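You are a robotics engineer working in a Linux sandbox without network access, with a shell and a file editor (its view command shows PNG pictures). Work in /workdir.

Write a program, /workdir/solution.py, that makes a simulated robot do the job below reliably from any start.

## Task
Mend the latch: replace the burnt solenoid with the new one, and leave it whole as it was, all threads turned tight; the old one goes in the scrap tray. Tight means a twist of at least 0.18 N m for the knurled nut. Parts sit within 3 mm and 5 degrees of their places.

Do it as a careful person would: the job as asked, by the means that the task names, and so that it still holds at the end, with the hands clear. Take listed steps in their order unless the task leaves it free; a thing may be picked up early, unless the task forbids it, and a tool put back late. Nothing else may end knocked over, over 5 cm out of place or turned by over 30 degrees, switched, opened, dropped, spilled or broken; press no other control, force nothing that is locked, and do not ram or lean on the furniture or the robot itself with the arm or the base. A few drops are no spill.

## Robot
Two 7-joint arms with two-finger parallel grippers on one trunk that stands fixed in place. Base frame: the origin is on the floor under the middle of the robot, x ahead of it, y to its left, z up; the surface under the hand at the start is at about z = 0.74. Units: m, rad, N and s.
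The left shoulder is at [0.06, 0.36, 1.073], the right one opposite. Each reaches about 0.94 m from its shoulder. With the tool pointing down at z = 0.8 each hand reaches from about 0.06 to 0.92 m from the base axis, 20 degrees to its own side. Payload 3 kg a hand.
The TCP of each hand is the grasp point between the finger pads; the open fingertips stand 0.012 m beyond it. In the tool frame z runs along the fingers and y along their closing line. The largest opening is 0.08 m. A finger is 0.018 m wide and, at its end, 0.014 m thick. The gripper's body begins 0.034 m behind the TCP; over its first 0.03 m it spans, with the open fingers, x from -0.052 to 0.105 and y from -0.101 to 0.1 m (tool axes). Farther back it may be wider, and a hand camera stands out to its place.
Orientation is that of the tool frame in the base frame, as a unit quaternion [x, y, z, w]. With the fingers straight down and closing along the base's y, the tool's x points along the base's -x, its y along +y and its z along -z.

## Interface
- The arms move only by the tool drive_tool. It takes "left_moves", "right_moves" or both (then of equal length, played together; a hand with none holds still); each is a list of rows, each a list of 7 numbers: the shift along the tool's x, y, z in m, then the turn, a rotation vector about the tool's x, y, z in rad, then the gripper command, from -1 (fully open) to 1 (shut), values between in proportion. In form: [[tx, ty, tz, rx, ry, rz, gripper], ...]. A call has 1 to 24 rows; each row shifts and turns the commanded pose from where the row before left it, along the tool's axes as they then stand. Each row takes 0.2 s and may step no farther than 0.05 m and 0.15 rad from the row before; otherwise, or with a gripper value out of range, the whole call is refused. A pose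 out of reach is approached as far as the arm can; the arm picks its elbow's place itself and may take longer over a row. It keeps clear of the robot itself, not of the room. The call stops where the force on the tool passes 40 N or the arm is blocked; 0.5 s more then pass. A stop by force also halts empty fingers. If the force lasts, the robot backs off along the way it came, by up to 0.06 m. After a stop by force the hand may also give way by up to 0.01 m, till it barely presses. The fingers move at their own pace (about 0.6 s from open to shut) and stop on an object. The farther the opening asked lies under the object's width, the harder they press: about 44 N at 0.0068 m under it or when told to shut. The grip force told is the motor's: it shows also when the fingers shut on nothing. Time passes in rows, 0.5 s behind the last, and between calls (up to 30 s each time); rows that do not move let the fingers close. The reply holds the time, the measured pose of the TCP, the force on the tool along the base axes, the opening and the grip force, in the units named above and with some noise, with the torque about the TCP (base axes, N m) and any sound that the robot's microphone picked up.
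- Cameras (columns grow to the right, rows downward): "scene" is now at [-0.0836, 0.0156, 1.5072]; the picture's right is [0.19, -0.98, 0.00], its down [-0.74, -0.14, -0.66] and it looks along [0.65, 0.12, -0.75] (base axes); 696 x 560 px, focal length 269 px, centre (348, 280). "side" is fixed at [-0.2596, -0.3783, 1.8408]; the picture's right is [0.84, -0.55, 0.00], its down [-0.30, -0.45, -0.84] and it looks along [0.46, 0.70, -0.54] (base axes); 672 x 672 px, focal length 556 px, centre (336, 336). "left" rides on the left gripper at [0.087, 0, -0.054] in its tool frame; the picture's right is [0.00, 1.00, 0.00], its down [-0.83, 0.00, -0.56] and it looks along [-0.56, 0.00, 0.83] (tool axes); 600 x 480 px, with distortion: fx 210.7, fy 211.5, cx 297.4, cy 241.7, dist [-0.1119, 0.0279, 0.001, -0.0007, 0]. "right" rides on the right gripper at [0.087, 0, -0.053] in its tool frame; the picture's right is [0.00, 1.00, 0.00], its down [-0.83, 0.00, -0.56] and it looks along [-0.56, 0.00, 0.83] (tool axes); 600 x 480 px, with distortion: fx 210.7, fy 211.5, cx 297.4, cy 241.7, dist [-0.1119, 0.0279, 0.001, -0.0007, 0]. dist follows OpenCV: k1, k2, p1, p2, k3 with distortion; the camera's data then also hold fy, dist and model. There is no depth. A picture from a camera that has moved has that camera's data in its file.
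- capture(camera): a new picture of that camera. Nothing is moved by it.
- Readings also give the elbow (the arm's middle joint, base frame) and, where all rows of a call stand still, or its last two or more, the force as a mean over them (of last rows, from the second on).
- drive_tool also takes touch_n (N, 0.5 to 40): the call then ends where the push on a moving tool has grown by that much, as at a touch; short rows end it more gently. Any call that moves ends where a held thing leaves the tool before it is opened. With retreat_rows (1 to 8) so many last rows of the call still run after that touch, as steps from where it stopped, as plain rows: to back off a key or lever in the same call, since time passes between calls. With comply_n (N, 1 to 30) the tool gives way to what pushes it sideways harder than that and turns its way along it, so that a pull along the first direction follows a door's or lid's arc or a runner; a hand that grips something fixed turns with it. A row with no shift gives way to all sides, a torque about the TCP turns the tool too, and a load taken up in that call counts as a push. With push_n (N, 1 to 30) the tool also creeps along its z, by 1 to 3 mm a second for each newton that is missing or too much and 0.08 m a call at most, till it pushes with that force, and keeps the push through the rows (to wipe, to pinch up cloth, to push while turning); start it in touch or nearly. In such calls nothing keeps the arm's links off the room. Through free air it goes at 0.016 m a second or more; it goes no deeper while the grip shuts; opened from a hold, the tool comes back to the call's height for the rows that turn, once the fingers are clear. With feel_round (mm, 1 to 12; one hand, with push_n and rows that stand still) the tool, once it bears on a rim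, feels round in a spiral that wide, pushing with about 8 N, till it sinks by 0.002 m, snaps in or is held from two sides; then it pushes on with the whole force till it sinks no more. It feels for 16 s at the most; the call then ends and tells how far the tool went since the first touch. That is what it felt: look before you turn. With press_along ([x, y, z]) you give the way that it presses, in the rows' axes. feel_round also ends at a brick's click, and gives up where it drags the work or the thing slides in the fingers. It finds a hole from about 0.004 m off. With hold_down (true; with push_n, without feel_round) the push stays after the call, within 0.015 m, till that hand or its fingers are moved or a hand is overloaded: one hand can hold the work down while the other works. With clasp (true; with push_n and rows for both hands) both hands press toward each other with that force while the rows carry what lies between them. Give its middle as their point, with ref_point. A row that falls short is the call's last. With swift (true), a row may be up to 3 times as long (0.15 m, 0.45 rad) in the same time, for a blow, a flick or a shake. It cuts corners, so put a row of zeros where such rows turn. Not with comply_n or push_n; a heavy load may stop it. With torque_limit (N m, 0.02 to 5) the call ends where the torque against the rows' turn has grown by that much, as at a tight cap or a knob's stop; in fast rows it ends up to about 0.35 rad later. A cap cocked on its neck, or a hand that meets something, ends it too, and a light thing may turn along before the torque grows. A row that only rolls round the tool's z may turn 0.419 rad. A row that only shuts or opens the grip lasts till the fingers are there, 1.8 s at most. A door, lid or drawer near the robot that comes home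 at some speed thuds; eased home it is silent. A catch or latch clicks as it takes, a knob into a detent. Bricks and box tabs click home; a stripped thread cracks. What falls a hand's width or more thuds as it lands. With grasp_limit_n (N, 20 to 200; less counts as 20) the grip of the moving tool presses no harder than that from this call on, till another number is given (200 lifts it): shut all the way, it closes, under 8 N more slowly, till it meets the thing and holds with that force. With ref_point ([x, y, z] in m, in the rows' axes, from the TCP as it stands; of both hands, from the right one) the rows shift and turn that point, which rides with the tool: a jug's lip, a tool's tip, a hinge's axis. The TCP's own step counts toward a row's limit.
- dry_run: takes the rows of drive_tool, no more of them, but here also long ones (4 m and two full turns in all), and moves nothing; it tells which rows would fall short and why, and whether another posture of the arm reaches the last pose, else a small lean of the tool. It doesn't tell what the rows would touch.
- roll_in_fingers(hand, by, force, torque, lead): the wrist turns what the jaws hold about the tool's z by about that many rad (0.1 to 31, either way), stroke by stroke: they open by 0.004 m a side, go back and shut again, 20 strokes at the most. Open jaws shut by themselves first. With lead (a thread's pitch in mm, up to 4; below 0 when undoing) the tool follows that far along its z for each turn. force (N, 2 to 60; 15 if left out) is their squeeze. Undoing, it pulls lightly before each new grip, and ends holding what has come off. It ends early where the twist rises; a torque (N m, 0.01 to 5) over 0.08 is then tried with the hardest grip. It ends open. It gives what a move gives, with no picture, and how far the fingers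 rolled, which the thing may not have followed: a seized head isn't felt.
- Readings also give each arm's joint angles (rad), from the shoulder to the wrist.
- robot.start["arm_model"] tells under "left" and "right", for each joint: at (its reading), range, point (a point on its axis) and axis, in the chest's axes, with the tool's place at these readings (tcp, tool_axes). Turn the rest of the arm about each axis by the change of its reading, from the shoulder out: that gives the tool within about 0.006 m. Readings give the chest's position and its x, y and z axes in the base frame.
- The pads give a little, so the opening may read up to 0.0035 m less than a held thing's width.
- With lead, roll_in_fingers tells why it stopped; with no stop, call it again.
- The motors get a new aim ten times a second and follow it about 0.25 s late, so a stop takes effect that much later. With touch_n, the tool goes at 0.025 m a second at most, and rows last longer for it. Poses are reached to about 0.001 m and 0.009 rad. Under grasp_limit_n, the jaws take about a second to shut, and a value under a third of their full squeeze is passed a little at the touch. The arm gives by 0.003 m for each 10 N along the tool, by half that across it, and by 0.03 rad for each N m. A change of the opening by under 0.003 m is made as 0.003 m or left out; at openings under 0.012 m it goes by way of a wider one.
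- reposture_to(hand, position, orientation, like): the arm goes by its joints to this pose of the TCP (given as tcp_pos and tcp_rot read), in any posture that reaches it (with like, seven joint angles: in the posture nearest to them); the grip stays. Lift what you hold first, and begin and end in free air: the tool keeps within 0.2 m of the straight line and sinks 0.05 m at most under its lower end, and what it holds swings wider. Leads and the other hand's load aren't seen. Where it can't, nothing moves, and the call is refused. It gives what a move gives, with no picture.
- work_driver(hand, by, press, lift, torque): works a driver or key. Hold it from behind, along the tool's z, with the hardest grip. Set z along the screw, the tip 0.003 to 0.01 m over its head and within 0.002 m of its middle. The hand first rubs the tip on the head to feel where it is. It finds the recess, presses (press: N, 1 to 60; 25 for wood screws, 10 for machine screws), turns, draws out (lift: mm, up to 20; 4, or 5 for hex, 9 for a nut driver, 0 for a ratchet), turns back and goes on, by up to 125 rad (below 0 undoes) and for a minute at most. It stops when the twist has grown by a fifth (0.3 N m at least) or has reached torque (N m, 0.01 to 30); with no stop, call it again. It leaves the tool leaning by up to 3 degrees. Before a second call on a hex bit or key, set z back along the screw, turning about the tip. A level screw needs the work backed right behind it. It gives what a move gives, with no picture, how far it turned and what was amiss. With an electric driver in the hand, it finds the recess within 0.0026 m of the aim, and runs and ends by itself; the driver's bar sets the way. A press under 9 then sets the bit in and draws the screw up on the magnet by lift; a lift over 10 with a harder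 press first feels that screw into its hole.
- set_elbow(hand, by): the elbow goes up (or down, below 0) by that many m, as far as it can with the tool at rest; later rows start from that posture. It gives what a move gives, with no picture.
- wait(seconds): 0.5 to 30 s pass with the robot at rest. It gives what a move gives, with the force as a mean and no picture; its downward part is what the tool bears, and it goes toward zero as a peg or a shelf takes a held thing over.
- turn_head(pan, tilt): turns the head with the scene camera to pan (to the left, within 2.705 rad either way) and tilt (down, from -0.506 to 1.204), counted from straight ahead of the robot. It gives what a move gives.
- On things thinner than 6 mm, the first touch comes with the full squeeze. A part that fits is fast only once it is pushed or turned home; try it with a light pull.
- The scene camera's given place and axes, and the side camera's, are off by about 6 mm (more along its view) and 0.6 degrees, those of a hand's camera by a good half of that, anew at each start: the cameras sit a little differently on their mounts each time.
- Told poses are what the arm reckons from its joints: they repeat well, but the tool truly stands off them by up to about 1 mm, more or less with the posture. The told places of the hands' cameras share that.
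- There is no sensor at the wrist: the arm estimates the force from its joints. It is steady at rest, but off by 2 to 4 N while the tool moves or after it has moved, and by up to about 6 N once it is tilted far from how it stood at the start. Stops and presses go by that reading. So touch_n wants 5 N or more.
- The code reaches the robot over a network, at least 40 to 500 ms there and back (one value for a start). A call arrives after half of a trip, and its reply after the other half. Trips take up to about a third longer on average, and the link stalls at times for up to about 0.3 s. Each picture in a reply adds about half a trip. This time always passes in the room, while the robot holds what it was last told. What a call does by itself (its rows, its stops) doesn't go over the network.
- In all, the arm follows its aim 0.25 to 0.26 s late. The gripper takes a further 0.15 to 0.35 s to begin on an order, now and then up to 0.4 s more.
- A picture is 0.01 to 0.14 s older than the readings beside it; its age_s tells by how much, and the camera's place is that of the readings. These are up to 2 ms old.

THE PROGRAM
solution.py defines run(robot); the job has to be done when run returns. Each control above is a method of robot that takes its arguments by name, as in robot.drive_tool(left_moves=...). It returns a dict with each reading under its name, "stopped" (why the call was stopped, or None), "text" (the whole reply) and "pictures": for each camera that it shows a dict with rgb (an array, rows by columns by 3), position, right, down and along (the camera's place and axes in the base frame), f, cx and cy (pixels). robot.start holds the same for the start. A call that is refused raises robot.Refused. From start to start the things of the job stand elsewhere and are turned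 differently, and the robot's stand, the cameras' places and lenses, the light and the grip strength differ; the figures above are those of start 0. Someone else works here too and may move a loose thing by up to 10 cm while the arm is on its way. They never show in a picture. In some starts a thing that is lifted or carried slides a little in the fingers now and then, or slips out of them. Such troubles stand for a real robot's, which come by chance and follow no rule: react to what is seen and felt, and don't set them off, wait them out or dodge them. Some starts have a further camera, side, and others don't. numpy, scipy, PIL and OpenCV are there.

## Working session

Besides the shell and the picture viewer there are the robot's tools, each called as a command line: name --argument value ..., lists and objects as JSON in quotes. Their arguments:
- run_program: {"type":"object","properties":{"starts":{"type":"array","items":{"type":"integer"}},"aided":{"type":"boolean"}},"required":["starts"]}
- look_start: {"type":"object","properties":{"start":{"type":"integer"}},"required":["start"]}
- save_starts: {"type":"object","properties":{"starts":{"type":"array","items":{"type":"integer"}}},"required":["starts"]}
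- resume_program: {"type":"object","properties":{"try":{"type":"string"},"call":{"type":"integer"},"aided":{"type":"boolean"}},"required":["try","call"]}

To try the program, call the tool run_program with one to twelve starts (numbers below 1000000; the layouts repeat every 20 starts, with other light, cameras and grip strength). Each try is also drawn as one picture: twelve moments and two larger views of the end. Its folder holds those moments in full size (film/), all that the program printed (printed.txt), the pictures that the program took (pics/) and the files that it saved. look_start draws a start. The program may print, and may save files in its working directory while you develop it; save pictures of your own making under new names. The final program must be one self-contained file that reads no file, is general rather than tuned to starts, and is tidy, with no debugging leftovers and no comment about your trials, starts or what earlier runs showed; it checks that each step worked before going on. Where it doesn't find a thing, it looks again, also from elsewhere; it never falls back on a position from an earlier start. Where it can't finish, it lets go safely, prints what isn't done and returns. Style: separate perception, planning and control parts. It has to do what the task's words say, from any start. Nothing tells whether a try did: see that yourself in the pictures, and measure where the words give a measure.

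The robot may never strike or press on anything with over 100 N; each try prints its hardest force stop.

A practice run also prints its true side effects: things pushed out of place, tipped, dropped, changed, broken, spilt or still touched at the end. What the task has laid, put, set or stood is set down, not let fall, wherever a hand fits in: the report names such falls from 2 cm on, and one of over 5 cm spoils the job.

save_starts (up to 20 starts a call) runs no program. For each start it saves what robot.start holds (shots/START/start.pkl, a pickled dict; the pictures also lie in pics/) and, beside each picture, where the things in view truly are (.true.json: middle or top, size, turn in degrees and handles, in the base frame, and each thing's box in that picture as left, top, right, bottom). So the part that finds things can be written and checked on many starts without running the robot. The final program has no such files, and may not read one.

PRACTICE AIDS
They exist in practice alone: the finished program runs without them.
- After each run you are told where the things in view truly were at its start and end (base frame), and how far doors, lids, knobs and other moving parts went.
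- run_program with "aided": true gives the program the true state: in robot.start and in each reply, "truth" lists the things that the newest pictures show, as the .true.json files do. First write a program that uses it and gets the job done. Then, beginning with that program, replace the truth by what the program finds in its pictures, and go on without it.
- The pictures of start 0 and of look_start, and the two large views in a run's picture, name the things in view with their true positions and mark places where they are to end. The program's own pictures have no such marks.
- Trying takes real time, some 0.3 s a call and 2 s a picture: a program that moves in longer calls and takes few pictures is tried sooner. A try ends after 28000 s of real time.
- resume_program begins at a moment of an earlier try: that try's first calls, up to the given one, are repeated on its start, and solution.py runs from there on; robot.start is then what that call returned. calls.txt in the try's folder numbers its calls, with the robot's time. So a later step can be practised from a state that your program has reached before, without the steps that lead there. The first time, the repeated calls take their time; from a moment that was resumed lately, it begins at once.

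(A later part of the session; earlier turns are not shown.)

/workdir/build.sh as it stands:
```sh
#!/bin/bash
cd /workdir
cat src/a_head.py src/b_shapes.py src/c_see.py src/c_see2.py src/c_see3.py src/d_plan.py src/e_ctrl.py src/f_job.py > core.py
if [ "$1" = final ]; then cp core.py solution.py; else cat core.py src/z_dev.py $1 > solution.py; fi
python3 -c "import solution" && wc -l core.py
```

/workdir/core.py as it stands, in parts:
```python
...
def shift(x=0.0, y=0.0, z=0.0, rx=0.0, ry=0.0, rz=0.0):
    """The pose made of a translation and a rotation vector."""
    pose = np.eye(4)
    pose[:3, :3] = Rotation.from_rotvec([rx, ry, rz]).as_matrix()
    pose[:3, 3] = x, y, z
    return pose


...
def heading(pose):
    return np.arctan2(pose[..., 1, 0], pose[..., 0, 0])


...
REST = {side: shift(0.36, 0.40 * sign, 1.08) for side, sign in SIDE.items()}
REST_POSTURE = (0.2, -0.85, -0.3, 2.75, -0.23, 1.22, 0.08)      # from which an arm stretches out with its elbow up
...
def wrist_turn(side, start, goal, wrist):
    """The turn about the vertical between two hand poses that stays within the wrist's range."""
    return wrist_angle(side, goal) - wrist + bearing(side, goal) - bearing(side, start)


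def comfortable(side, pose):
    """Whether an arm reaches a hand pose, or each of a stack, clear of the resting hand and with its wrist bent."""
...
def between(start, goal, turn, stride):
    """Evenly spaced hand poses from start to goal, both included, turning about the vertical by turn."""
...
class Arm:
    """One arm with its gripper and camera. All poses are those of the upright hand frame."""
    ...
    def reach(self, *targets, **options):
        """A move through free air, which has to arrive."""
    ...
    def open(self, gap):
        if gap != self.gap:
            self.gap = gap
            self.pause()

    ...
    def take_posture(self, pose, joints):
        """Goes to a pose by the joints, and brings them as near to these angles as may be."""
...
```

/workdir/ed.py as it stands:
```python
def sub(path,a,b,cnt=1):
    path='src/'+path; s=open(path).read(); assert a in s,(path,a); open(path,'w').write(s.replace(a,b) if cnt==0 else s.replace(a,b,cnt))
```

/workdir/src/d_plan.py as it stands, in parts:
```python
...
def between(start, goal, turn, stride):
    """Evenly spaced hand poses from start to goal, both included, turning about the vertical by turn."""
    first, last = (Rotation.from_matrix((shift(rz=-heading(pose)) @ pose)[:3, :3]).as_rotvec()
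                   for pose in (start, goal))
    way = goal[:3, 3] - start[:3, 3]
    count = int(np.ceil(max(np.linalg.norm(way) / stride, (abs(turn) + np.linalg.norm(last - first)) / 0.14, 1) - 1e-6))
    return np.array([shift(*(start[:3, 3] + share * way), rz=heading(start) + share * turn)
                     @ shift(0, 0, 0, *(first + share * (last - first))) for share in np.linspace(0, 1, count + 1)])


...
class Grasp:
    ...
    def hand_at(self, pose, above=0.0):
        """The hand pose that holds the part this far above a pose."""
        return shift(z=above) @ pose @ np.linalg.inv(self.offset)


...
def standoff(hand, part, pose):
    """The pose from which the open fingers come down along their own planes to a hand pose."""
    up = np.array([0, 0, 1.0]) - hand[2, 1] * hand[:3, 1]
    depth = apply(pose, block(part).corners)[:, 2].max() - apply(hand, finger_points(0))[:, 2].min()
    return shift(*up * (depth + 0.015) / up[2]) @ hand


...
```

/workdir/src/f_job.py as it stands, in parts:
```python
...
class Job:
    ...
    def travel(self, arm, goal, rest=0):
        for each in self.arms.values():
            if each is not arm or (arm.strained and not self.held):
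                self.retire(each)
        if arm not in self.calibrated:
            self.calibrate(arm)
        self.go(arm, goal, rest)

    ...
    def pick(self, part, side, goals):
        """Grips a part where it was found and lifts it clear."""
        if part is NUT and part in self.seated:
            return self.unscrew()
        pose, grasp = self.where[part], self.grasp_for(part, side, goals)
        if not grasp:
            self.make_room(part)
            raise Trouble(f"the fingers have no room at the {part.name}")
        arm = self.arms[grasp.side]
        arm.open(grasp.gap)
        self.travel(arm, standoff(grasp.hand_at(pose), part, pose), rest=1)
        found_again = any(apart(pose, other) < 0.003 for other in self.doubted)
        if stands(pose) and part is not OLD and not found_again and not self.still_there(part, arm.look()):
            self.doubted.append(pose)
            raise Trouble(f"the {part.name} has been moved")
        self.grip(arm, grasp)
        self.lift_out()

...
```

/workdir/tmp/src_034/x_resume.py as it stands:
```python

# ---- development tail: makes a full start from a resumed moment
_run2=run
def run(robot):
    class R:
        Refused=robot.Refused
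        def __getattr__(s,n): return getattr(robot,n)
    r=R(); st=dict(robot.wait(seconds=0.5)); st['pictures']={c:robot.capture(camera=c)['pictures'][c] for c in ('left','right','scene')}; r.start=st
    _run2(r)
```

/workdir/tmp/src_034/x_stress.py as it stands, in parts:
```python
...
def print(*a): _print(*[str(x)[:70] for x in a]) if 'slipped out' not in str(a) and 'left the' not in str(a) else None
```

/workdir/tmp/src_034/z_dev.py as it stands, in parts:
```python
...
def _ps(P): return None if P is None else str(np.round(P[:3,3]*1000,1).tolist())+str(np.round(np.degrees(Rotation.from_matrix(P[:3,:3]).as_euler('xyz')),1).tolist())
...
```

```bash
cd /workdir && cp -r src tmp/src_035 && python3 - <<'E'
from ed import sub
sub('d_plan.py','''    first, last = (Rotation.from_matrix((shift(rz=-heading(pose)) @ pose)[:3, :3]).as_rotvec()
                   for pose in (start, goal))
''','''    first, last = (Rotation.from_matrix((pose @ shift(rz=-heading(pose)))[:3, :3]).as_rotvec()
                   for pose in (start, goal))
''')
sub('d_plan.py','''    return np.array([shift(*(start[:3, 3] + share * way), rz=heading(start) + share * turn)
                     @ shift(0, 0, 0, *(first + share * (last - first))) for share in np.linspace(0, 1, count + 1)])
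''','''    return np.array([shift(*(start[:3, 3] + share * way), *(first + share * (last - first)))
                     @ shift(rz=heading(start) + share * turn) for share in np.linspace(0, 1, count + 1)])
''')
sub('f_job.py','''        arm.open(grasp.gap)
        self.travel(arm, standoff(grasp.hand_at(pose), part, pose), rest=1)
''','''        arm.open(grasp.gap)
        try:
            self.travel(arm, standoff(grasp.hand_at(pose), part, pose), rest=1)
        except Trouble:
            self.failed.append(grasp.hand_at(pose))
            raise
''')
E
./build.sh src/x_resume.py; cat src/z_dev.py | head -90; sed -n 1,40p t37.py
```

```text
1881 core.py


# ---- development tail: logging only
import warnings; warnings.filterwarnings('ignore','Gimbal')
import pickle as _pk, time as _time, traceback as _tb
_LOG = []; _STUDIES = []
def _ps(P): return None if P is None else str(np.round(P[:3,3]*1000,1).tolist())+str(np.round(np.degrees(Rotation.from_matrix(P[:3,:3]).as_euler('xyz')),1).tolist())
class _Proxy:
    def __init__(s, robot):
        s.r=robot; s.start=robot.start; s.Refused=robot.Refused; s.t=0; s.n=0; s.pics=0; s.f=open('log.txt','w'); s.truth=None
    def say(s,*a): s.f.write(' '.join(str(x) for x in a)+'\n'); s.f.flush()
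    def __getattr__(s, name):
        def call(**k):
            r=getattr(s.r,name)(**k); s.n+=1
            e={kk:v for kk,v in r.items() if kk!='pictures'}
            e['pictures']={c:{**{kk:v for kk,v in p.items() if kk!='rgb'},'png':cv2.imencode('.png',np.ascontiguousarray(p['rgb']))[1]} for c,p in (r.get('pictures') or {}).items()}
            _LOG.append((name,k,e))
            side='left' if 'left_moves' in k or k.get('hand')=='left' else 'right'
            if 't' in r:
                s.t=r['t']; rows=k.get(side+'_moves')
                snd=[f'{kk}:{v}' for kk,v in r.items() if 'sound' in kk or 'hear' in kk]
                Rm=Rotation.from_quat(r[side+'_tcp_rot']).as_matrix()*TOOL_SIGNS
                s.say(f'#{s.n} t{s.t} {name[:5]} {side[0]}',len(rows) if rows else '',{kk:v for kk,v in k.items() if 'moves' not in kk} or '',r[side+'_tcp_pos'],np.round(np.degrees(Rotation.from_matrix(Rm).as_euler('xyz')),1).tolist(),'F',r[side+'_ft_force'],'Tz',r[side+'_ft_torque'][2],'o',r[side+'_opening'],r[side+'_finger_force'],r.get('fingers rolled',''),*snd,(r['stopped'] or '')[:150])
            else: s.say(f'#{s.n} capture',k['camera'])
            if r.get('truth'):
                tr={x['name'][:7]:(x['centre'],x['yaw'],x['tilt']) for x in r['truth'] if 'centre' in x and x['name'] not in('orange t-shirt',)}
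                new={n:v for n,v in tr.items() if (s.truth or {}).get(n)!=v}
                s.truth={**(s.truth or {}),**tr}
                if new: s.say('      TRUTH',new)
            return r
        return call
def _instrument(say):
    g=globals()
    def wrap(name,fmt):
        f=g[name]
        def w(*a,**k):
            r=f(*a,**k); t=fmt(a,k,r)
            if t!='': say('    ',name,t)
            return r
        g[name]=w
    wrap('fit',lambda a,k,r:'' if a[3][3] else f'{a[1][0][0].colour} {_ps(a[2])} -> {_ps(r.pose)} sup {r.support:.2f}'+(f' mount {_ps(r.mount)}' if len(a[0])>1 else ''))
    wrap('in_fingers',lambda a,k,r:'same' if np.allclose(r,a[2]) else f'SLID {_ps(a[2])} -> {_ps(r)}')
    wrap('plunger_signs',lambda a,k,r:np.round(r,3).tolist())
    wrap('colour_share',lambda a,k,r:f'{a[1].name} {r:.2f}')
    wrap('sits',lambda a,k,r:r)
    wrap('filled',lambda a,k,r:r)
    for n in ('proper_grasp','righting_grasp'): wrap(n,lambda a,k,r:r and f'{r.side} {_ps(r.offset)} w{r.width} g{r.gap} {r.direct} rest {_ps(r.rest)}')
    def mwrap(cls,name,fmt):
        f=getattr(cls,name)
        def w(*a,**k):
            r=f(*a,**k); say('    ',name,fmt(a,k,r)); return r
        setattr(cls,name,w)
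    _look=Arm.look
    def look(s):
        v=_look(s); v.n=len(_LOG); v.mount=s.mount; return v
    Arm.look=look
    def rec(a,k,r):
        S=a[0]; plain=lambda bs:[(s.colour,s.corners,p) for s,p in bs]
        _STUDIES.append(dict(part=S.part.name,ns=[v.n for v in S.views],mount=S.views[0].mount,around=plain(S.around),edges=S.bench.edges,leaflet=plain([S.bench.leaflet]),heaps=plain(S.bench.heaps),centre=a[1],result=r))
        return f'{S.part.name} {_ps(r)}'
    mwrap(Study,'find',rec)
    mwrap(Study,'fitted',lambda a,k,r:f'{_ps(a[1])} -> {_ps(r.pose)} sup {r.support:.2f}')
    mwrap(Study,'rough_pose',lambda a,k,r:f'{np.round(a[1],3)} {r[1]:.2f}')
    mwrap(Study,'spots',lambda a,k,r:np.round(r[:4],3).tolist())
    mwrap(Arm,'feel_height',lambda a,k,r:round(r,4))
    mwrap(Arm,'twist',lambda a,k,r:f'{r[0]:.2f} {r[1]} j3 {a[0].joints[2]}')
    wrap('parking_place',lambda a,k,r:_ps(r))
    for n in ('survey','take_off','scrap_old','install','refit_nut','withdraw','locate','pick','insert','set_down','let_go','catch_thread','run_down','comes_tight','unscrew','find_pocket','calibrate','look_in_tray','over_tray'):
        def mk(n,f):
            def w(self,*a,**k):
                say('>>',n,*[x.name for x in a if isinstance(x,Part)])
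                try: return f(self,*a,**k)
                except Trouble as e: say('!!',n,e); raise
            return w
        setattr(Job,n,mk(n,getattr(Job,n)))
_run=run
def run(robot):
    p=_Proxy(robot); _instrument(p.say)
    try: _run(p)
    except Exception: import sys; sys.stdout.write(_tb.format_exc()[-1500:])
    finally: _pk.dump((robot.start,_LOG),open('log.pkl','wb')); _pk.dump(_STUDIES,open('studies.pkl','wb'))
# planning Monte Carlo: does any lying part get to a direct grasp?
from dbg import *
import glob,re,sys,time
rng=np.random.default_rng(int(sys.argv[1])); body=lambda b:(Solid(b[0],b[1],1.0),b[2])
scenes=[]
for d in sorted(glob.glob('runs/02[45]_start*')):
    S=pickle.load(open(d+'/studies.pkl','rb'))[0]; t=open(d+'/log.txt').read()
    bench=Bench.__new__(Bench); bench.edges=S['edges']; bench.leaflet=body(S['leaflet'][0]); bench.heaps=[body(b) for b in S['heaps']]
    latch=S['around'][0][2]; 
    if latch[1,0]<0: latch=latch@shift(rz=np.pi)
    P=[pp(eval(a),eval(b)) for a,b in re.findall(r'parking_place (\[.*?\])(\[.*?\])',t)]
    tray=pp(*map(eval,re.search(r'fit red .*-> (\[.*?\])(\[.*?\])',t).groups()))
    scenes.append((d[5:],bench,latch,P[0],P[1],tray))
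t0=time.time(); res=[]
while time.time()-t0<float(sys.argv[2]):
    name,bench,latch,nut,cover,tray=scenes[rng.integers(len(scenes))]
    part=[NEW,NEW,NUT,NUT,COVER][rng.integers(5)]
    others=[(block(TRAY),tray)]+bench.heaps+([(block(NUT),nut)] if part is not NUT else [])+([(block(COVER),cover)] if part is NEW else [(block(COVER),latch@SEAT[COVER])] if part is NUT else [])
    rot=[shift(rx=np.pi/2),shift(rx=-np.pi/2),shift(rx=np.pi),shift(ry=-np.pi/2),np.eye(4)][rng.integers(5)]
    pose=shift(rz=rng.uniform(0,7))@rot; xy=latch[:2,3]+rng.normal(0,1,2)*(0.09,0.13)
    pose=shift(*xy,TABLE-part.lowest(pose))@pose
    bodies=placed(LATCH_BLOCKS,latch)+others
    if room(apply(pose,block_points(part)),bodies+[bench.leaflet])<0.001 or bench.inset(pose[:3,3])<0.02: continue
    sur=Surroundings([b for b in bodies if not any(b is h for h in bench.heaps)],bench,[]); goal=latch@SEAT[part]
    if part is NUT: goal=with_wrist('right',goal,STROKE/2)
    seq=''; p0=pose
    for k in range(7):
        if part is NUT: pose=part.turned(pose,rz=np.arctan2(pose[2,1],pose[2,0]))
        g=(stands(pose) and proper_grasp(part,pose,'right',[goal],sur)) or righting_grasp(part,pose,'right',sur)
        if not g: seq+='X'; break
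        if g.direct: seq+='D'; break
        seq+=g.side[0]+str(tips_needed(part,g.rest))
        try: pose=levelled(part,parking_place(g,g.hand_at(pose),latch,others,bench))
        except Trouble: seq+='P'; break
    res.append(seq)
    if seq[-1]!='D' or len(seq)>7: print(name,part.name,ps(p0),seq,flush=True)
print(len(res),sum(r[-1]=='D' for r in res),np.bincount([len(r)//2 for r in res]))
```

resume_program --try "035_start131" --call 250 --aided true

```text
start 131: the program ran to its end; ended at 624 s after 61 calls; force stops 0; side effects: none; picture: runs/036_start131/film.png
truly, at the start (base frame, m): solenoid middle [0.33, -0.002, 0.752], turned 58.0 degrees; latch cover middle [0.398, 0.001, 0.769], turned -90.0 degrees; knurled nut middle [0.398, 0.001, 0.793], turned -90.0 degrees; scrap tray top [0.343, 0.176, 0.744], turned -32.0 degrees; leaflet middle [0.667, -0.016, 0.873], turned -74.0 degrees; scrap tray middle [0.343, 0.176, 0.752], turned -32.0 degrees
truly, at the end (base frame, m): solenoid middle [0.398, -0.031, 0.765], turned -90.0 degrees; latch cover middle [0.398, -0.164, 0.808], turned 112.0 degrees; knurled nut middle [0.473, -0.104, 0.748], turned 135.0 degrees; burnt solenoid middle [0.343, 0.183, 0.756], turned -87.0 degrees; scrap tray top [0.343, 0.176, 0.744], turned -32.0 degrees; orange t-shirt middle [0.397, -0.506, 0.763], its own corners (two of the hem, then the upper outer ends) [[0.308, -0.526, 0.742], [0.378, -0.585, 0.755], [0.452, -0.594, 0.751], [0.362, -0.405, 0.741]], the middle of its top edge [0.504, -0.539, 0.754], 24% lying open; scrap tray middle [0.343, 0.176, 0.752], turned -32.0 degrees
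the latch is nowhere to be seen; trying again
the latch is nowhere to be seen; trying again
the latch is nowhere to be seen; trying again
the latch is nowhere to be seen; trying again
the latch is nowhere to be seen; trying again
the latch is nowhere to be seen; trying again
the latch is nowhere to be seen; trying again
the latch is nowhere to be seen; giving up
Stopped: the latch is nowhere to be seen. Not done: find the latch; find the tray and the new solenoid; take the nut off; take the cover off; find the burnt solenoid; put the burnt solenoid in the scrap tray; fit the new solenoid; put the cover back; turn the nut tight; take the hands away.
```

```bash
cd /workdir && cat > src/x_lean.py <<'E'

def run(robot):
    class R:
        Refused=robot.Refused
        def __getattr__(s,n): return getattr(robot,n)
    r=R(); st=dict(robot.wait(seconds=0.5)); st['pictures']={c:robot.capture(camera=c)['pictures'][c] for c in ('left','right')}; r.start=st
    arm=Arm(r,'right'); rng=np.random.default_rng(1)
    def go(goal):
        turn=wrist_turn('right',arm.aim,goal,arm.wrist)
        try: arm.reach(*between(arm.aim,goal,turn,0.04)[1:],speed=0.24,rest=1); return 'ok'
        except Trouble as e:
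            arm.take_posture(REST['right'],REST_POSTURE); return str(e)+str(np.round(arm.joints,1))
    print(go(shift(0.3984,-0.1694,0.95,rz=np.radians(112.7))@shift(ry=np.radians(-55))),np.round(arm.joints,1))
    bad=0
    for i in range(40):
        while True:
            g=shift(rng.uniform(0.33,0.62),rng.uniform(-0.3,0.1),0.98,rz=rng.uniform(0,7))@shift(ry=rng.choice([0,0.6,-0.6,0.87,-0.87,0.96,-0.96]))
            if comfortable('right',g): break
        a=arm.aim; j=np.round(arm.joints,1); res=go(g)
        if res!='ok': bad+=1; print(i,_ps(a),j,'->',_ps(g),res)
        if arm.strained: arm.take_posture(REST['right'],REST_POSTURE)
    print('bad',bad)
E
./build.sh src/x_lean.py
```

```text
1881 core.py
```

resume_program --try "035_start131" --call 259

```text
start 131: the program ran to its end; ended at 806 s after 63 calls; force stops 0; side effects: none; picture: runs/037_start131/film.png
truly, at the start (base frame, m): solenoid middle [0.33, -0.002, 0.752], turned 58.0 degrees; latch cover middle [0.398, 0.001, 0.769], turned -90.0 degrees; knurled nut middle [0.398, 0.001, 0.793], turned -90.0 degrees; scrap tray top [0.343, 0.176, 0.744], turned -32.0 degrees; leaflet middle [0.667, -0.016, 0.873], turned -74.0 degrees; scrap tray middle [0.343, 0.176, 0.752], turned -32.0 degrees
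truly, at the end (base frame, m): solenoid middle [0.398, -0.031, 0.765], turned -90.0 degrees; latch cover middle [0.398, -0.164, 0.808], turned 112.0 degrees; knurled nut middle [0.473, -0.104, 0.748], turned 135.0 degrees; burnt solenoid middle [0.343, 0.183, 0.756], turned -87.0 degrees; scrap tray top [0.343, 0.176, 0.744], turned -32.0 degrees; orange t-shirt middle [0.397, -0.506, 0.763], its own corners (two of the hem, then the upper outer ends) [[0.308, -0.526, 0.742], [0.378, -0.585, 0.755], [0.452, -0.594, 0.751], [0.362, -0.405, 0.741]], the middle of its top edge [0.504, -0.539, 0.754], 24% lying open; scrap tray middle [0.343, 0.176, 0.752], turned -32.0 degrees; leaflet middle [0.667, -0.016, 0.873], turned -74.0 degrees
ok [ 1.1 -0.2 -1.   2.6  0.9  1.1 -2.4]
bad 0
```

```bash
cd /workdir && ./build.sh final && awk 'length>120' solution.py | wc -l && grep -n "open(\|pickle\|truth\|runs/" solution.py | grep -v "arm.open\|self.open\|def open"; md5sum solution.py
```

```text
1881 core.py
0
8f50a681ebba34b924ac174ea58d838b  solution.py
```

run_program --starts '[1000,1001,1002,1003,1004,1005,1006,1007,1008,1009,1010,1011]'

```text
start 1000: the program ran to its end; ended at 555 s after 295 calls; force stops 0; side effects: none; picture: runs/038_start1000/film.png
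truly, at the start (base frame, m): solenoid middle [0.657, 0.021, 0.752], turned -125.0 degrees; latch cover middle [0.548, 0.051, 0.769], turned -90.0 degrees; knurled nut middle [0.548, 0.051, 0.793], turned -90.0 degrees; scrap tray top [0.577, 0.231, 0.744], turned -4.0 degrees; scrap tray middle [0.577, 0.231, 0.752], turned -4.0 degrees; orange t-shirt middle [0.547, -0.456, 0.763], its own corners (two of the hem, then the upper outer ends) [[0.458, -0.476, 0.742], [0.528, -0.535, 0.755], [0.602, -0.544, 0.751], [0.512, -0.355, 0.741]], the middle of its top edge [0.654, -0.489, 0.754], 24% lying open
truly, at the end (base frame, m): solenoid middle [0.548, 0.019, 0.765], turned -90.0 degrees; latch cover middle [0.548, 0.051, 0.769], turned -90.0 degrees; knurled nut middle [0.548, 0.051, 0.793], turned 117.0 degrees; burnt solenoid middle [0.574, 0.236, 0.756], turned -59.0 degrees; scrap tray top [0.578, 0.23, 0.744], turned -4.0 degrees; orange t-shirt middle [0.547, -0.456, 0.763], its own corners (two of the hem, then the upper outer ends) [[0.458, -0.476, 0.742], [0.528, -0.535, 0.755], [0.602, -0.544, 0.751], [0.512, -0.355, 0.741]], the middle of its top edge [0.654, -0.489, 0.754], 24% lying open; scrap tray middle [0.578, 0.23, 0.752], turned -4.0 degrees
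the cover does not go into its place; trying again
The latch is mended, and the burnt solenoid lies in the scrap tray.

start 1001: the program ran to its end; ended at 455 s after 247 calls; force stops 0; side effects: none; picture: runs/038_start1001/film.png
truly, at the start (base frame, m): solenoid middle [0.485, -0.136, 0.752], turned 149.0 degrees; latch cover middle [0.398, -0.099, 0.769], turned -90.0 degrees; knurled nut middle [0.398, -0.099, 0.793], turned -90.0 degrees; scrap tray top [0.302, -0.103, 0.744], turned -80.0 degrees; orange t-shirt middle [0.397, -0.606, 0.763], its own corners (two of the hem, then the upper outer ends) [[0.308, -0.626, 0.742], [0.378, -0.685, 0.755], [0.452, -0.694, 0.751], [0.362, -0.505, 0.741]], the middle of its top edge [0.504, -0.639, 0.754], 24% lying open; leaflet middle [0.755, -0.195, 0.873], turned -102.0 degrees; scrap tray middle [0.302, -0.103, 0.752], turned -80.0 degrees
truly, at the end (base frame, m): solenoid middle [0.398, -0.131, 0.765], turned -90.0 degrees; latch cover middle [0.398, -0.099, 0.769], turned -90.0 degrees; knurled nut middle [0.398, -0.099, 0.793], turned 113.0 degrees; burnt solenoid middle [0.298, -0.098, 0.756], turned -25.0 degrees; scrap tray top [0.3, -0.103, 0.744], turned -80.0 degrees; orange t-shirt middle [0.397, -0.606, 0.763], its own corners (two of the hem, then the upper outer ends) [[0.308, -0.626, 0.742], [0.378, -0.685, 0.755], [0.452, -0.694, 0.751], [0.362, -0.505, 0.741]], the middle of its top edge [0.504, -0.639, 0.754], 24% lying open
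The latch is mended, and the burnt solenoid lies in the scrap tray.

start 1002: the program ran to its end; ended at 497 s after 380 calls; force stops 0; side effects: none; picture: runs/038_start1002/film.png
truly, at the start (base frame, m): solenoid middle [0.468, -0.105, 0.752], turned 164.0 degrees; latch cover middle [0.398, 0.051, 0.769], turned -90.0 degrees; knurled nut middle [0.398, 0.051, 0.793], turned -90.0 degrees; scrap tray top [0.377, 0.203, 0.744], turned 14.0 degrees; leaflet middle [0.678, -0.055, 0.873], turned -71.0 degrees; scrap tray middle [0.377, 0.203, 0.752], turned 14.0 degrees; orange t-shirt middle [0.397, -0.456, 0.763], its own corners (two of the hem, then the upper outer ends) [[0.308, -0.476, 0.742], [0.378, -0.535, 0.755], [0.452, -0.544, 0.751], [0.362, -0.355, 0.741]], the middle of its top edge [0.504, -0.489, 0.754], 24% lying open
truly, at the end (base frame, m): solenoid middle [0.468, -0.105, 0.752], turned 164.0 degrees; latch cover middle [0.294, -0.009, 0.756], turned -90.0 degrees; knurled nut middle [0.31, 0.081, 0.748], turned 135.0 degrees; burnt solenoid middle [0.375, 0.201, 0.756], turned 68.0 degrees; scrap tray top [0.377, 0.203, 0.744], turned 14.0 degrees; scrap tray middle [0.377, 0.203, 0.752], turned 14.0 degrees; leaflet middle [0.678, -0.055, 0.873], turned -71.0 degrees
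the new solenoid is nowhere to be seen; trying again
the new solenoid is nowhere to be seen; trying again
the new solenoid is nowhere to be seen; trying again
the new solenoid is nowhere to be seen; trying again
the new solenoid is nowhere to be seen; trying again
the new solenoid is nowhere to be seen; trying again
the new solenoid is nowhere to be seen; trying again
the new solenoid is nowhere to be seen; giving up
Stopped: the new solenoid is nowhere to be seen. Not done: fit the new solenoid; put the cover back; turn the nut tight; take the hands away.

start 1003: the program ran to its end; ended at 625 s after 305 calls; force stops 0; side effects: none; picture: runs/038_start1003/film.png
truly, at the start (base frame, m): solenoid middle [0.387, -0.186, 0.752], turned 102.0 degrees; latch cover middle [0.398, 0.051, 0.769], turned -90.0 degrees; knurled nut middle [0.398, 0.051, 0.793], turned -90.0 degrees; scrap tray top [0.522, 0.1, 0.744], turned 23.0 degrees; orange t-shirt middle [0.397, -0.456, 0.763], its own corners (two of the hem, then the upper outer ends) [[0.308, -0.476, 0.742], [0.378, -0.535, 0.755], [0.452, -0.544, 0.751], [0.362, -0.355, 0.741]], the middle of its top edge [0.504, -0.489, 0.754], 24% lying open; scrap tray middle [0.522, 0.1, 0.752], turned 23.0 degrees; leaflet middle [0.804, 0.018, 0.873], turned -95.0 degrees
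truly, at the end (base frame, m): solenoid middle [0.398, 0.019, 0.765], turned -90.0 degrees; latch cover middle [0.398, 0.051, 0.769], turned -90.0 degrees; knurled nut middle [0.398, 0.051, 0.793], turned -132.0 degrees; burnt solenoid middle [0.523, 0.103, 0.756], turned -103.0 degrees; scrap tray top [0.523, 0.1, 0.744], turned 23.0 degrees; orange t-shirt middle [0.397, -0.456, 0.763], its own corners (two of the hem, then the upper outer ends) [[0.308, -0.476, 0.742], [0.378, -0.535, 0.755], [0.452, -0.544, 0.751], [0.362, -0.355, 0.741]], the middle of its top edge [0.504, -0.489, 0.754], 24% lying open
The latch is mended, and the burnt solenoid lies in the scrap tray.

start 1004: the program ran to its end; ended at 662 s after 299 calls; force stops 0; side effects: none; picture: runs/038_start1004/film.png
truly, at the start (base frame, m): solenoid middle [0.595, -0.215, 0.752], turned -165.0 degrees; latch cover middle [0.498, 0.001, 0.769], turned -90.0 degrees; knurled nut middle [0.498, 0.001, 0.793], turned -90.0 degrees; scrap tray top [0.508, 0.16, 0.744], turned -6.0 degrees; scrap tray middle [0.508, 0.16, 0.752], turned -6.0 degrees; orange t-shirt middle [0.497, -0.506, 0.763], its own corners (two of the hem, then the upper outer ends) [[0.408, -0.526, 0.742], [0.478, -0.585, 0.755], [0.552, -0.594, 0.751], [0.462, -0.405, 0.741]], the middle of its top edge [0.604, -0.539, 0.754], 24% lying open; leaflet middle [0.774, 0.021, 0.873], turned -80.0 degrees
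truly, at the end (base frame, m): solenoid middle [0.498, -0.031, 0.765], turned -90.0 degrees; latch cover middle [0.498, 0.002, 0.769], turned -90.0 degrees; knurled nut middle [0.498, 0.001, 0.793], turned 114.0 degrees; burnt solenoid middle [0.504, 0.163, 0.756], turned -61.0 degrees; scrap tray top [0.508, 0.159, 0.744], turned -6.0 degrees; orange t-shirt middle [0.497, -0.506, 0.763], its own corners (two of the hem, then the upper outer ends) [[0.408, -0.526, 0.742], [0.478, -0.585, 0.755], [0.552, -0.594, 0.751], [0.462, -0.405, 0.741]], the middle of its top edge [0.604, -0.539, 0.754], 24% lying open; scrap tray middle [0.508, 0.159, 0.752], turned -6.0 degrees
the left hand was stopped on its way (stopped in row 10 (left hand): the held thing left the tool; the commanded pose is now the measured one); trying again
The latch is mended, and the burnt solenoid lies in the scrap tray.

start 1005: the program ran to its end; ended at 478 s after 257 calls; force stops 0; side effects: none; picture: runs/038_start1005/film.png
truly, at the start (base frame, m): solenoid middle [0.408, -0.209, 0.752], turned 124.0 degrees; latch cover middle [0.398, -0.049, 0.769], turned -90.0 degrees; knurled nut middle [0.398, -0.049, 0.793], turned -90.0 degrees; scrap tray top [0.429, 0.112, 0.744], turned 18.0 degrees; scrap tray middle [0.429, 0.112, 0.752], turned 18.0 degrees; leaflet middle [0.77, -0.1, 0.873], turned -74.0 degrees; orange t-shirt middle [0.397, -0.556, 0.763], its own corners (two of the hem, then the upper outer ends) [[0.308, -0.576, 0.742], [0.378, -0.635, 0.755], [0.452, -0.644, 0.751], [0.362, -0.455, 0.741]], the middle of its top edge [0.504, -0.589, 0.754], 24% lying open
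truly, at the end (base frame, m): solenoid middle [0.398, -0.081, 0.765], turned -89.0 degrees; latch cover middle [0.398, -0.049, 0.769], turned -90.0 degrees; knurled nut middle [0.398, -0.049, 0.793], turned 140.0 degrees; burnt solenoid middle [0.423, 0.113, 0.756], turned -37.0 degrees; scrap tray top [0.429, 0.112, 0.744], turned 18.0 degrees; orange t-shirt middle [0.397, -0.556, 0.763], its own corners (two of the hem, then the upper outer ends) [[0.308, -0.576, 0.742], [0.378, -0.635, 0.755], [0.452, -0.644, 0.751], [0.362, -0.455, 0.741]], the middle of its top edge [0.504, -0.589, 0.754], 24% lying open; scrap tray middle [0.429, 0.112, 0.752], turned 18.0 degrees
The latch is mended, and the burnt solenoid lies in the scrap tray.

start 1006: the program ran to its end; ended at 550 s after 290 calls; force stops 0; side effects: none; picture: runs/038_start1006/film.png
truly, at the start (base frame, m): solenoid middle [0.374, -0.065, 0.752], turned -28.0 degrees; latch cover middle [0.448, -0.049, 0.769], turned -90.0 degrees; knurled nut middle [0.448, -0.049, 0.793], turned -90.0 degrees; scrap tray top [0.434, 0.143, 0.744], turned -14.0 degrees; scrap tray middle [0.434, 0.143, 0.752], turned -14.0 degrees; leaflet middle [0.848, -0.118, 0.873], turned -98.0 degrees
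truly, at the end (base frame, m): solenoid middle [0.448, -0.081, 0.765], turned -90.0 degrees; latch cover middle [0.448, -0.049, 0.769], turned -90.0 degrees; knurled nut middle [0.448, -0.049, 0.793], turned 173.0 degrees; burnt solenoid middle [0.432, 0.148, 0.756], turned -69.0 degrees; scrap tray top [0.434, 0.143, 0.744], turned -14.0 degrees; orange t-shirt middle [0.447, -0.556, 0.763], its own corners (two of the hem, then the upper outer ends) [[0.358, -0.576, 0.742], [0.428, -0.635, 0.755], [0.502, -0.644, 0.751], [0.412, -0.455, 0.741]], the middle of its top edge [0.554, -0.589, 0.754], 24% lying open; scrap tray middle [0.434, 0.143, 0.752], turned -14.0 degrees
the cover has been moved; trying again
The latch is mended, and the burnt solenoid lies in the scrap tray.

start 1007: the program ran to its end; ended at 626 s after 299 calls; force stops 0; side effects: none; picture: runs/038_start1007/film.png
truly, at the start (base frame, m): solenoid middle [0.598, -0.005, 0.752], turned -117.0 degrees; latch cover middle [0.498, 0.101, 0.769], turned -90.0 degrees; knurled nut middle [0.498, 0.101, 0.793], turned -90.0 degrees; scrap tray top [0.532, 0.273, 0.744], turned 1.0 degrees; scrap tray middle [0.532, 0.273, 0.752], turned 1.0 degrees; orange t-shirt middle [0.497, -0.406, 0.763], its own corners (two of the hem, then the upper outer ends) [[0.408, -0.426, 0.742], [0.478, -0.485, 0.755], [0.552, -0.494, 0.751], [0.462, -0.305, 0.741]], the middle of its top edge [0.604, -0.439, 0.754], 24% lying open; leaflet middle [0.839, 0.02, 0.873], turned -79.0 degrees
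truly, at the end (base frame, m): solenoid middle [0.498, 0.069, 0.765], turned -90.0 degrees; latch cover middle [0.498, 0.101, 0.769], turned -90.0 degrees; knurled nut middle [0.498, 0.101, 0.793], turned 141.0 degrees; burnt solenoid middle [0.529, 0.279, 0.756], turned -54.0 degrees; scrap tray top [0.532, 0.273, 0.744], turned 1.0 degrees; orange t-shirt middle [0.497, -0.406, 0.763], its own corners (two of the hem, then the upper outer ends) [[0.408, -0.426, 0.742], [0.478, -0.485, 0.755], [0.552, -0.494, 0.751], [0.462, -0.305, 0.741]], the middle of its top edge [0.604, -0.439, 0.754], 24% lying open; scrap tray middle [0.532, 0.273, 0.752], turned 1.0 degrees
the cover has been moved; trying again
The latch is mended, and the burnt solenoid lies in the scrap tray.

start 1008: the program ran to its end; ended at 595 s after 303 calls; force stops 0; side effects: none; picture: runs/038_start1008/film.png
truly, at the start (base frame, m): solenoid middle [0.38, -0.258, 0.752], turned 87.0 degrees; latch cover middle [0.398, -0.049, 0.769], turned -90.0 degrees; knurled nut middle [0.398, -0.049, 0.793], turned -90.0 degrees; scrap tray top [0.403, 0.142, 0.744], turned 5.0 degrees; leaflet middle [0.749, -0.074, 0.873], turned -73.0 degrees; orange t-shirt middle [0.397, -0.556, 0.763], its own corners (two of the hem, then the upper outer ends) [[0.308, -0.576, 0.742], [0.378, -0.635, 0.755], [0.452, -0.644, 0.751], [0.362, -0.455, 0.741]], the middle of its top edge [0.504, -0.589, 0.754], 24% lying open; scrap tray middle [0.403, 0.142, 0.752], turned 5.0 degrees
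truly, at the end (base frame, m): solenoid middle [0.398, -0.081, 0.765], turned -90.0 degrees; latch cover middle [0.398, -0.048, 0.769], turned -90.0 degrees; knurled nut middle [0.398, -0.049, 0.793], turned 124.0 degrees; burnt solenoid middle [0.399, 0.145, 0.756], turned -51.0 degrees; scrap tray top [0.403, 0.142, 0.744], turned 5.0 degrees; orange t-shirt middle [0.397, -0.556, 0.763], its own corners (two of the hem, then the upper outer ends) [[0.308, -0.576, 0.742], [0.378, -0.635, 0.755], [0.452, -0.644, 0.751], [0.362, -0.455, 0.741]], the middle of its top edge [0.504, -0.589, 0.754], 24% lying open; scrap tray middle [0.403, 0.142, 0.752], turned 5.0 degrees
the cover has been moved; trying again
The latch is mended, and the burnt solenoid lies in the scrap tray.

start 1009: the program ran to its end; ended at 644 s after 284 calls; force stops 0; side effects: none; picture: runs/038_start1009/film.png
truly, at the start (base frame, m): solenoid middle [0.578, 0.034, 0.752], turned 26.0 degrees; latch cover middle [0.498, 0.001, 0.769], turned -90.0 degrees; knurled nut middle [0.498, 0.001, 0.793], turned -90.0 degrees; scrap tray top [0.477, 0.168, 0.744], turned -14.0 degrees; scrap tray middle [0.477, 0.168, 0.752], turned -14.0 degrees; leaflet middle [0.781, -0.051, 0.873], turned -106.0 degrees
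truly, at the end (base frame, m): solenoid middle [0.498, -0.031, 0.765], turned -89.0 degrees; latch cover middle [0.498, 0.001, 0.769], turned -90.0 degrees; knurled nut middle [0.498, 0.001, 0.793], turned 157.0 degrees; burnt solenoid middle [0.475, 0.177, 0.756], turned -69.0 degrees; scrap tray top [0.477, 0.168, 0.744], turned -14.0 degrees; orange t-shirt middle [0.497, -0.506, 0.763], its own corners (two of the hem, then the upper outer ends) [[0.408, -0.526, 0.742], [0.478, -0.585, 0.755], [0.552, -0.594, 0.751], [0.462, -0.405, 0.741]], the middle of its top edge [0.604, -0.539, 0.754], 24% lying open; scrap tray middle [0.477, 0.168, 0.752], turned -14.0 degrees
The latch is mended, and the burnt solenoid lies in the scrap tray.

start 1010: the program ran to its end; ended at 540 s after 277 calls; force stops 0; side effects: none; picture: runs/038_start1010/film.png
truly, at the start (base frame, m): solenoid middle [0.489, -0.016, 0.752], turned 37.0 degrees; latch cover middle [0.398, 0.001, 0.769], turned -90.0 degrees; knurled nut middle [0.398, 0.001, 0.793], turned -90.0 degrees; scrap tray top [0.415, 0.188, 0.744], turned -13.0 degrees; leaflet middle [0.747, -0.114, 0.873], turned -82.0 degrees; scrap tray middle [0.415, 0.188, 0.752], turned -13.0 degrees
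truly, at the end (base frame, m): solenoid middle [0.398, -0.032, 0.765], turned -90.0 degrees; latch cover middle [0.398, 0.001, 0.769], turned -90.0 degrees; knurled nut middle [0.398, 0.001, 0.793], turned -175.0 degrees; burnt solenoid middle [0.413, 0.194, 0.756], turned -69.0 degrees; scrap tray top [0.415, 0.188, 0.744], turned -13.0 degrees; orange t-shirt middle [0.397, -0.506, 0.763], its own corners (two of the hem, then the upper outer ends) [[0.308, -0.526, 0.742], [0.378, -0.585, 0.755], [0.452, -0.594, 0.751], [0.362, -0.405, 0.741]], the middle of its top edge [0.504, -0.539, 0.754], 24% lying open; scrap tray middle [0.415, 0.188, 0.752], turned -13.0 degrees
The latch is mended, and the burnt solenoid lies in the scrap tray.

start 1011: the program ran to its end; ended at 622 s after 323 calls; force stops 0; side effects: none; picture: runs/038_start1011/film.png
truly, at the start (base frame, m): solenoid middle [0.33, -0.002, 0.752], turned 58.0 degrees; latch cover middle [0.398, 0.001, 0.769], turned -90.0 degrees; knurled nut middle [0.398, 0.001, 0.793], turned -90.0 degrees; scrap tray top [0.343, 0.176, 0.744], turned -32.0 degrees; leaflet middle [0.667, -0.016, 0.873], turned -74.0 degrees; scrap tray middle [0.343, 0.176, 0.752], turned -32.0 degrees
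truly, at the end (base frame, m): solenoid middle [0.398, -0.031, 0.765], turned -90.0 degrees; latch cover middle [0.398, 0.002, 0.769], turned -90.0 degrees; knurled nut middle [0.398, 0.001, 0.793], turned 164.0 degrees; burnt solenoid middle [0.343, 0.183, 0.756], turned -87.0 degrees; scrap tray top [0.343, 0.176, 0.744], turned -32.0 degrees; orange t-shirt middle [0.397, -0.506, 0.763], its own corners (two of the hem, then the upper outer ends) [[0.308, -0.526, 0.742], [0.378, -0.585, 0.755], [0.452, -0.594, 0.751], [0.362, -0.405, 0.741]], the middle of its top edge [0.504, -0.539, 0.754], 24% lying open; scrap tray middle [0.343, 0.176, 0.752], turned -32.0 degrees
the right hand was stopped on its way (stopped in row 5 (right hand): the force on the tool changed by as much as was asked; the commanded pose now lies on the row's line, as far along as the tool got); trying again
The latch is mended, and the burnt solenoid lies in the scrap tray.
```

```bash
cd /workdir && ls runs/038_start1002 runs/038_start1002/pics | head -40; ls runs/038_start1002/pics | wc -l; sed -n 125,175p runs/038_start1002/calls.txt | cut -c1-150
```

```text
runs/038_start1002:
calls.txt
film
film.png
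pics
printed.txt
solution.py

runs/038_start1002/pics:
000_left.json
000_left.png
000_right.json
000_right.png
000_scene.json
000_scene.png
000_side.json
000_side.png
002_scene.json
002_scene.png
004_right.json
004_right.png
006_right.json
006_right.png
009_right.json
009_right.png
011_right.json
011_right.png
108_right.json
108_right.png
115_left.json
115_left.png
119_left.json
119_left.png
121_left.json
121_left.png
132_left.json
132_left.png
141_left.json
141_left.png
146_right.json
286
125 227.1 s drive_tool
126 227.2 s capture
127 228.8 s drive_tool
128 228.8 s capture
129 230.5 s drive_tool
130 230.5 s capture
131 232.1 s drive_tool
132 232.2 s capture
133 235.2 s drive_tool
134 235.3 s capture
135 236.9 s drive_tool
136 236.9 s capture
137 238.5 s drive_tool
138 238.6 s capture
139 240.2 s drive_tool
140 240.2 s capture
141 243.7 s drive_tool
142 243.8 s capture
143 245.4 s drive_tool
144 245.4 s capture
145 247.0 s drive_tool
146 247.1 s capture
147 248.7 s drive_tool
148 248.8 s capture
149 250.2 s set_elbow
150 254.2 s drive_tool
151 254.3 s capture
152 255.9 s drive_tool
153 256.0 s capture
154 257.6 s drive_tool
155 257.6 s capture
156 259.2 s drive_tool
157 259.4 s capture
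158 262.4 s drive_tool
159 262.5 s capture
160 264.1 s drive_tool
161 264.1 s capture
162 265.8 s drive_tool
163 265.9 s capture
164 267.4 s drive_tool
165 267.5 s capture
166 270.6 s drive_tool
167 270.6 s capture
168 272.2 s drive_tool
169 272.3 s capture
170 273.9 s drive_tool
171 273.9 s capture
172 275.6 s drive_tool
173 275.7 s capture
174 279.3 s drive_tool
175 279.4 s capture
```

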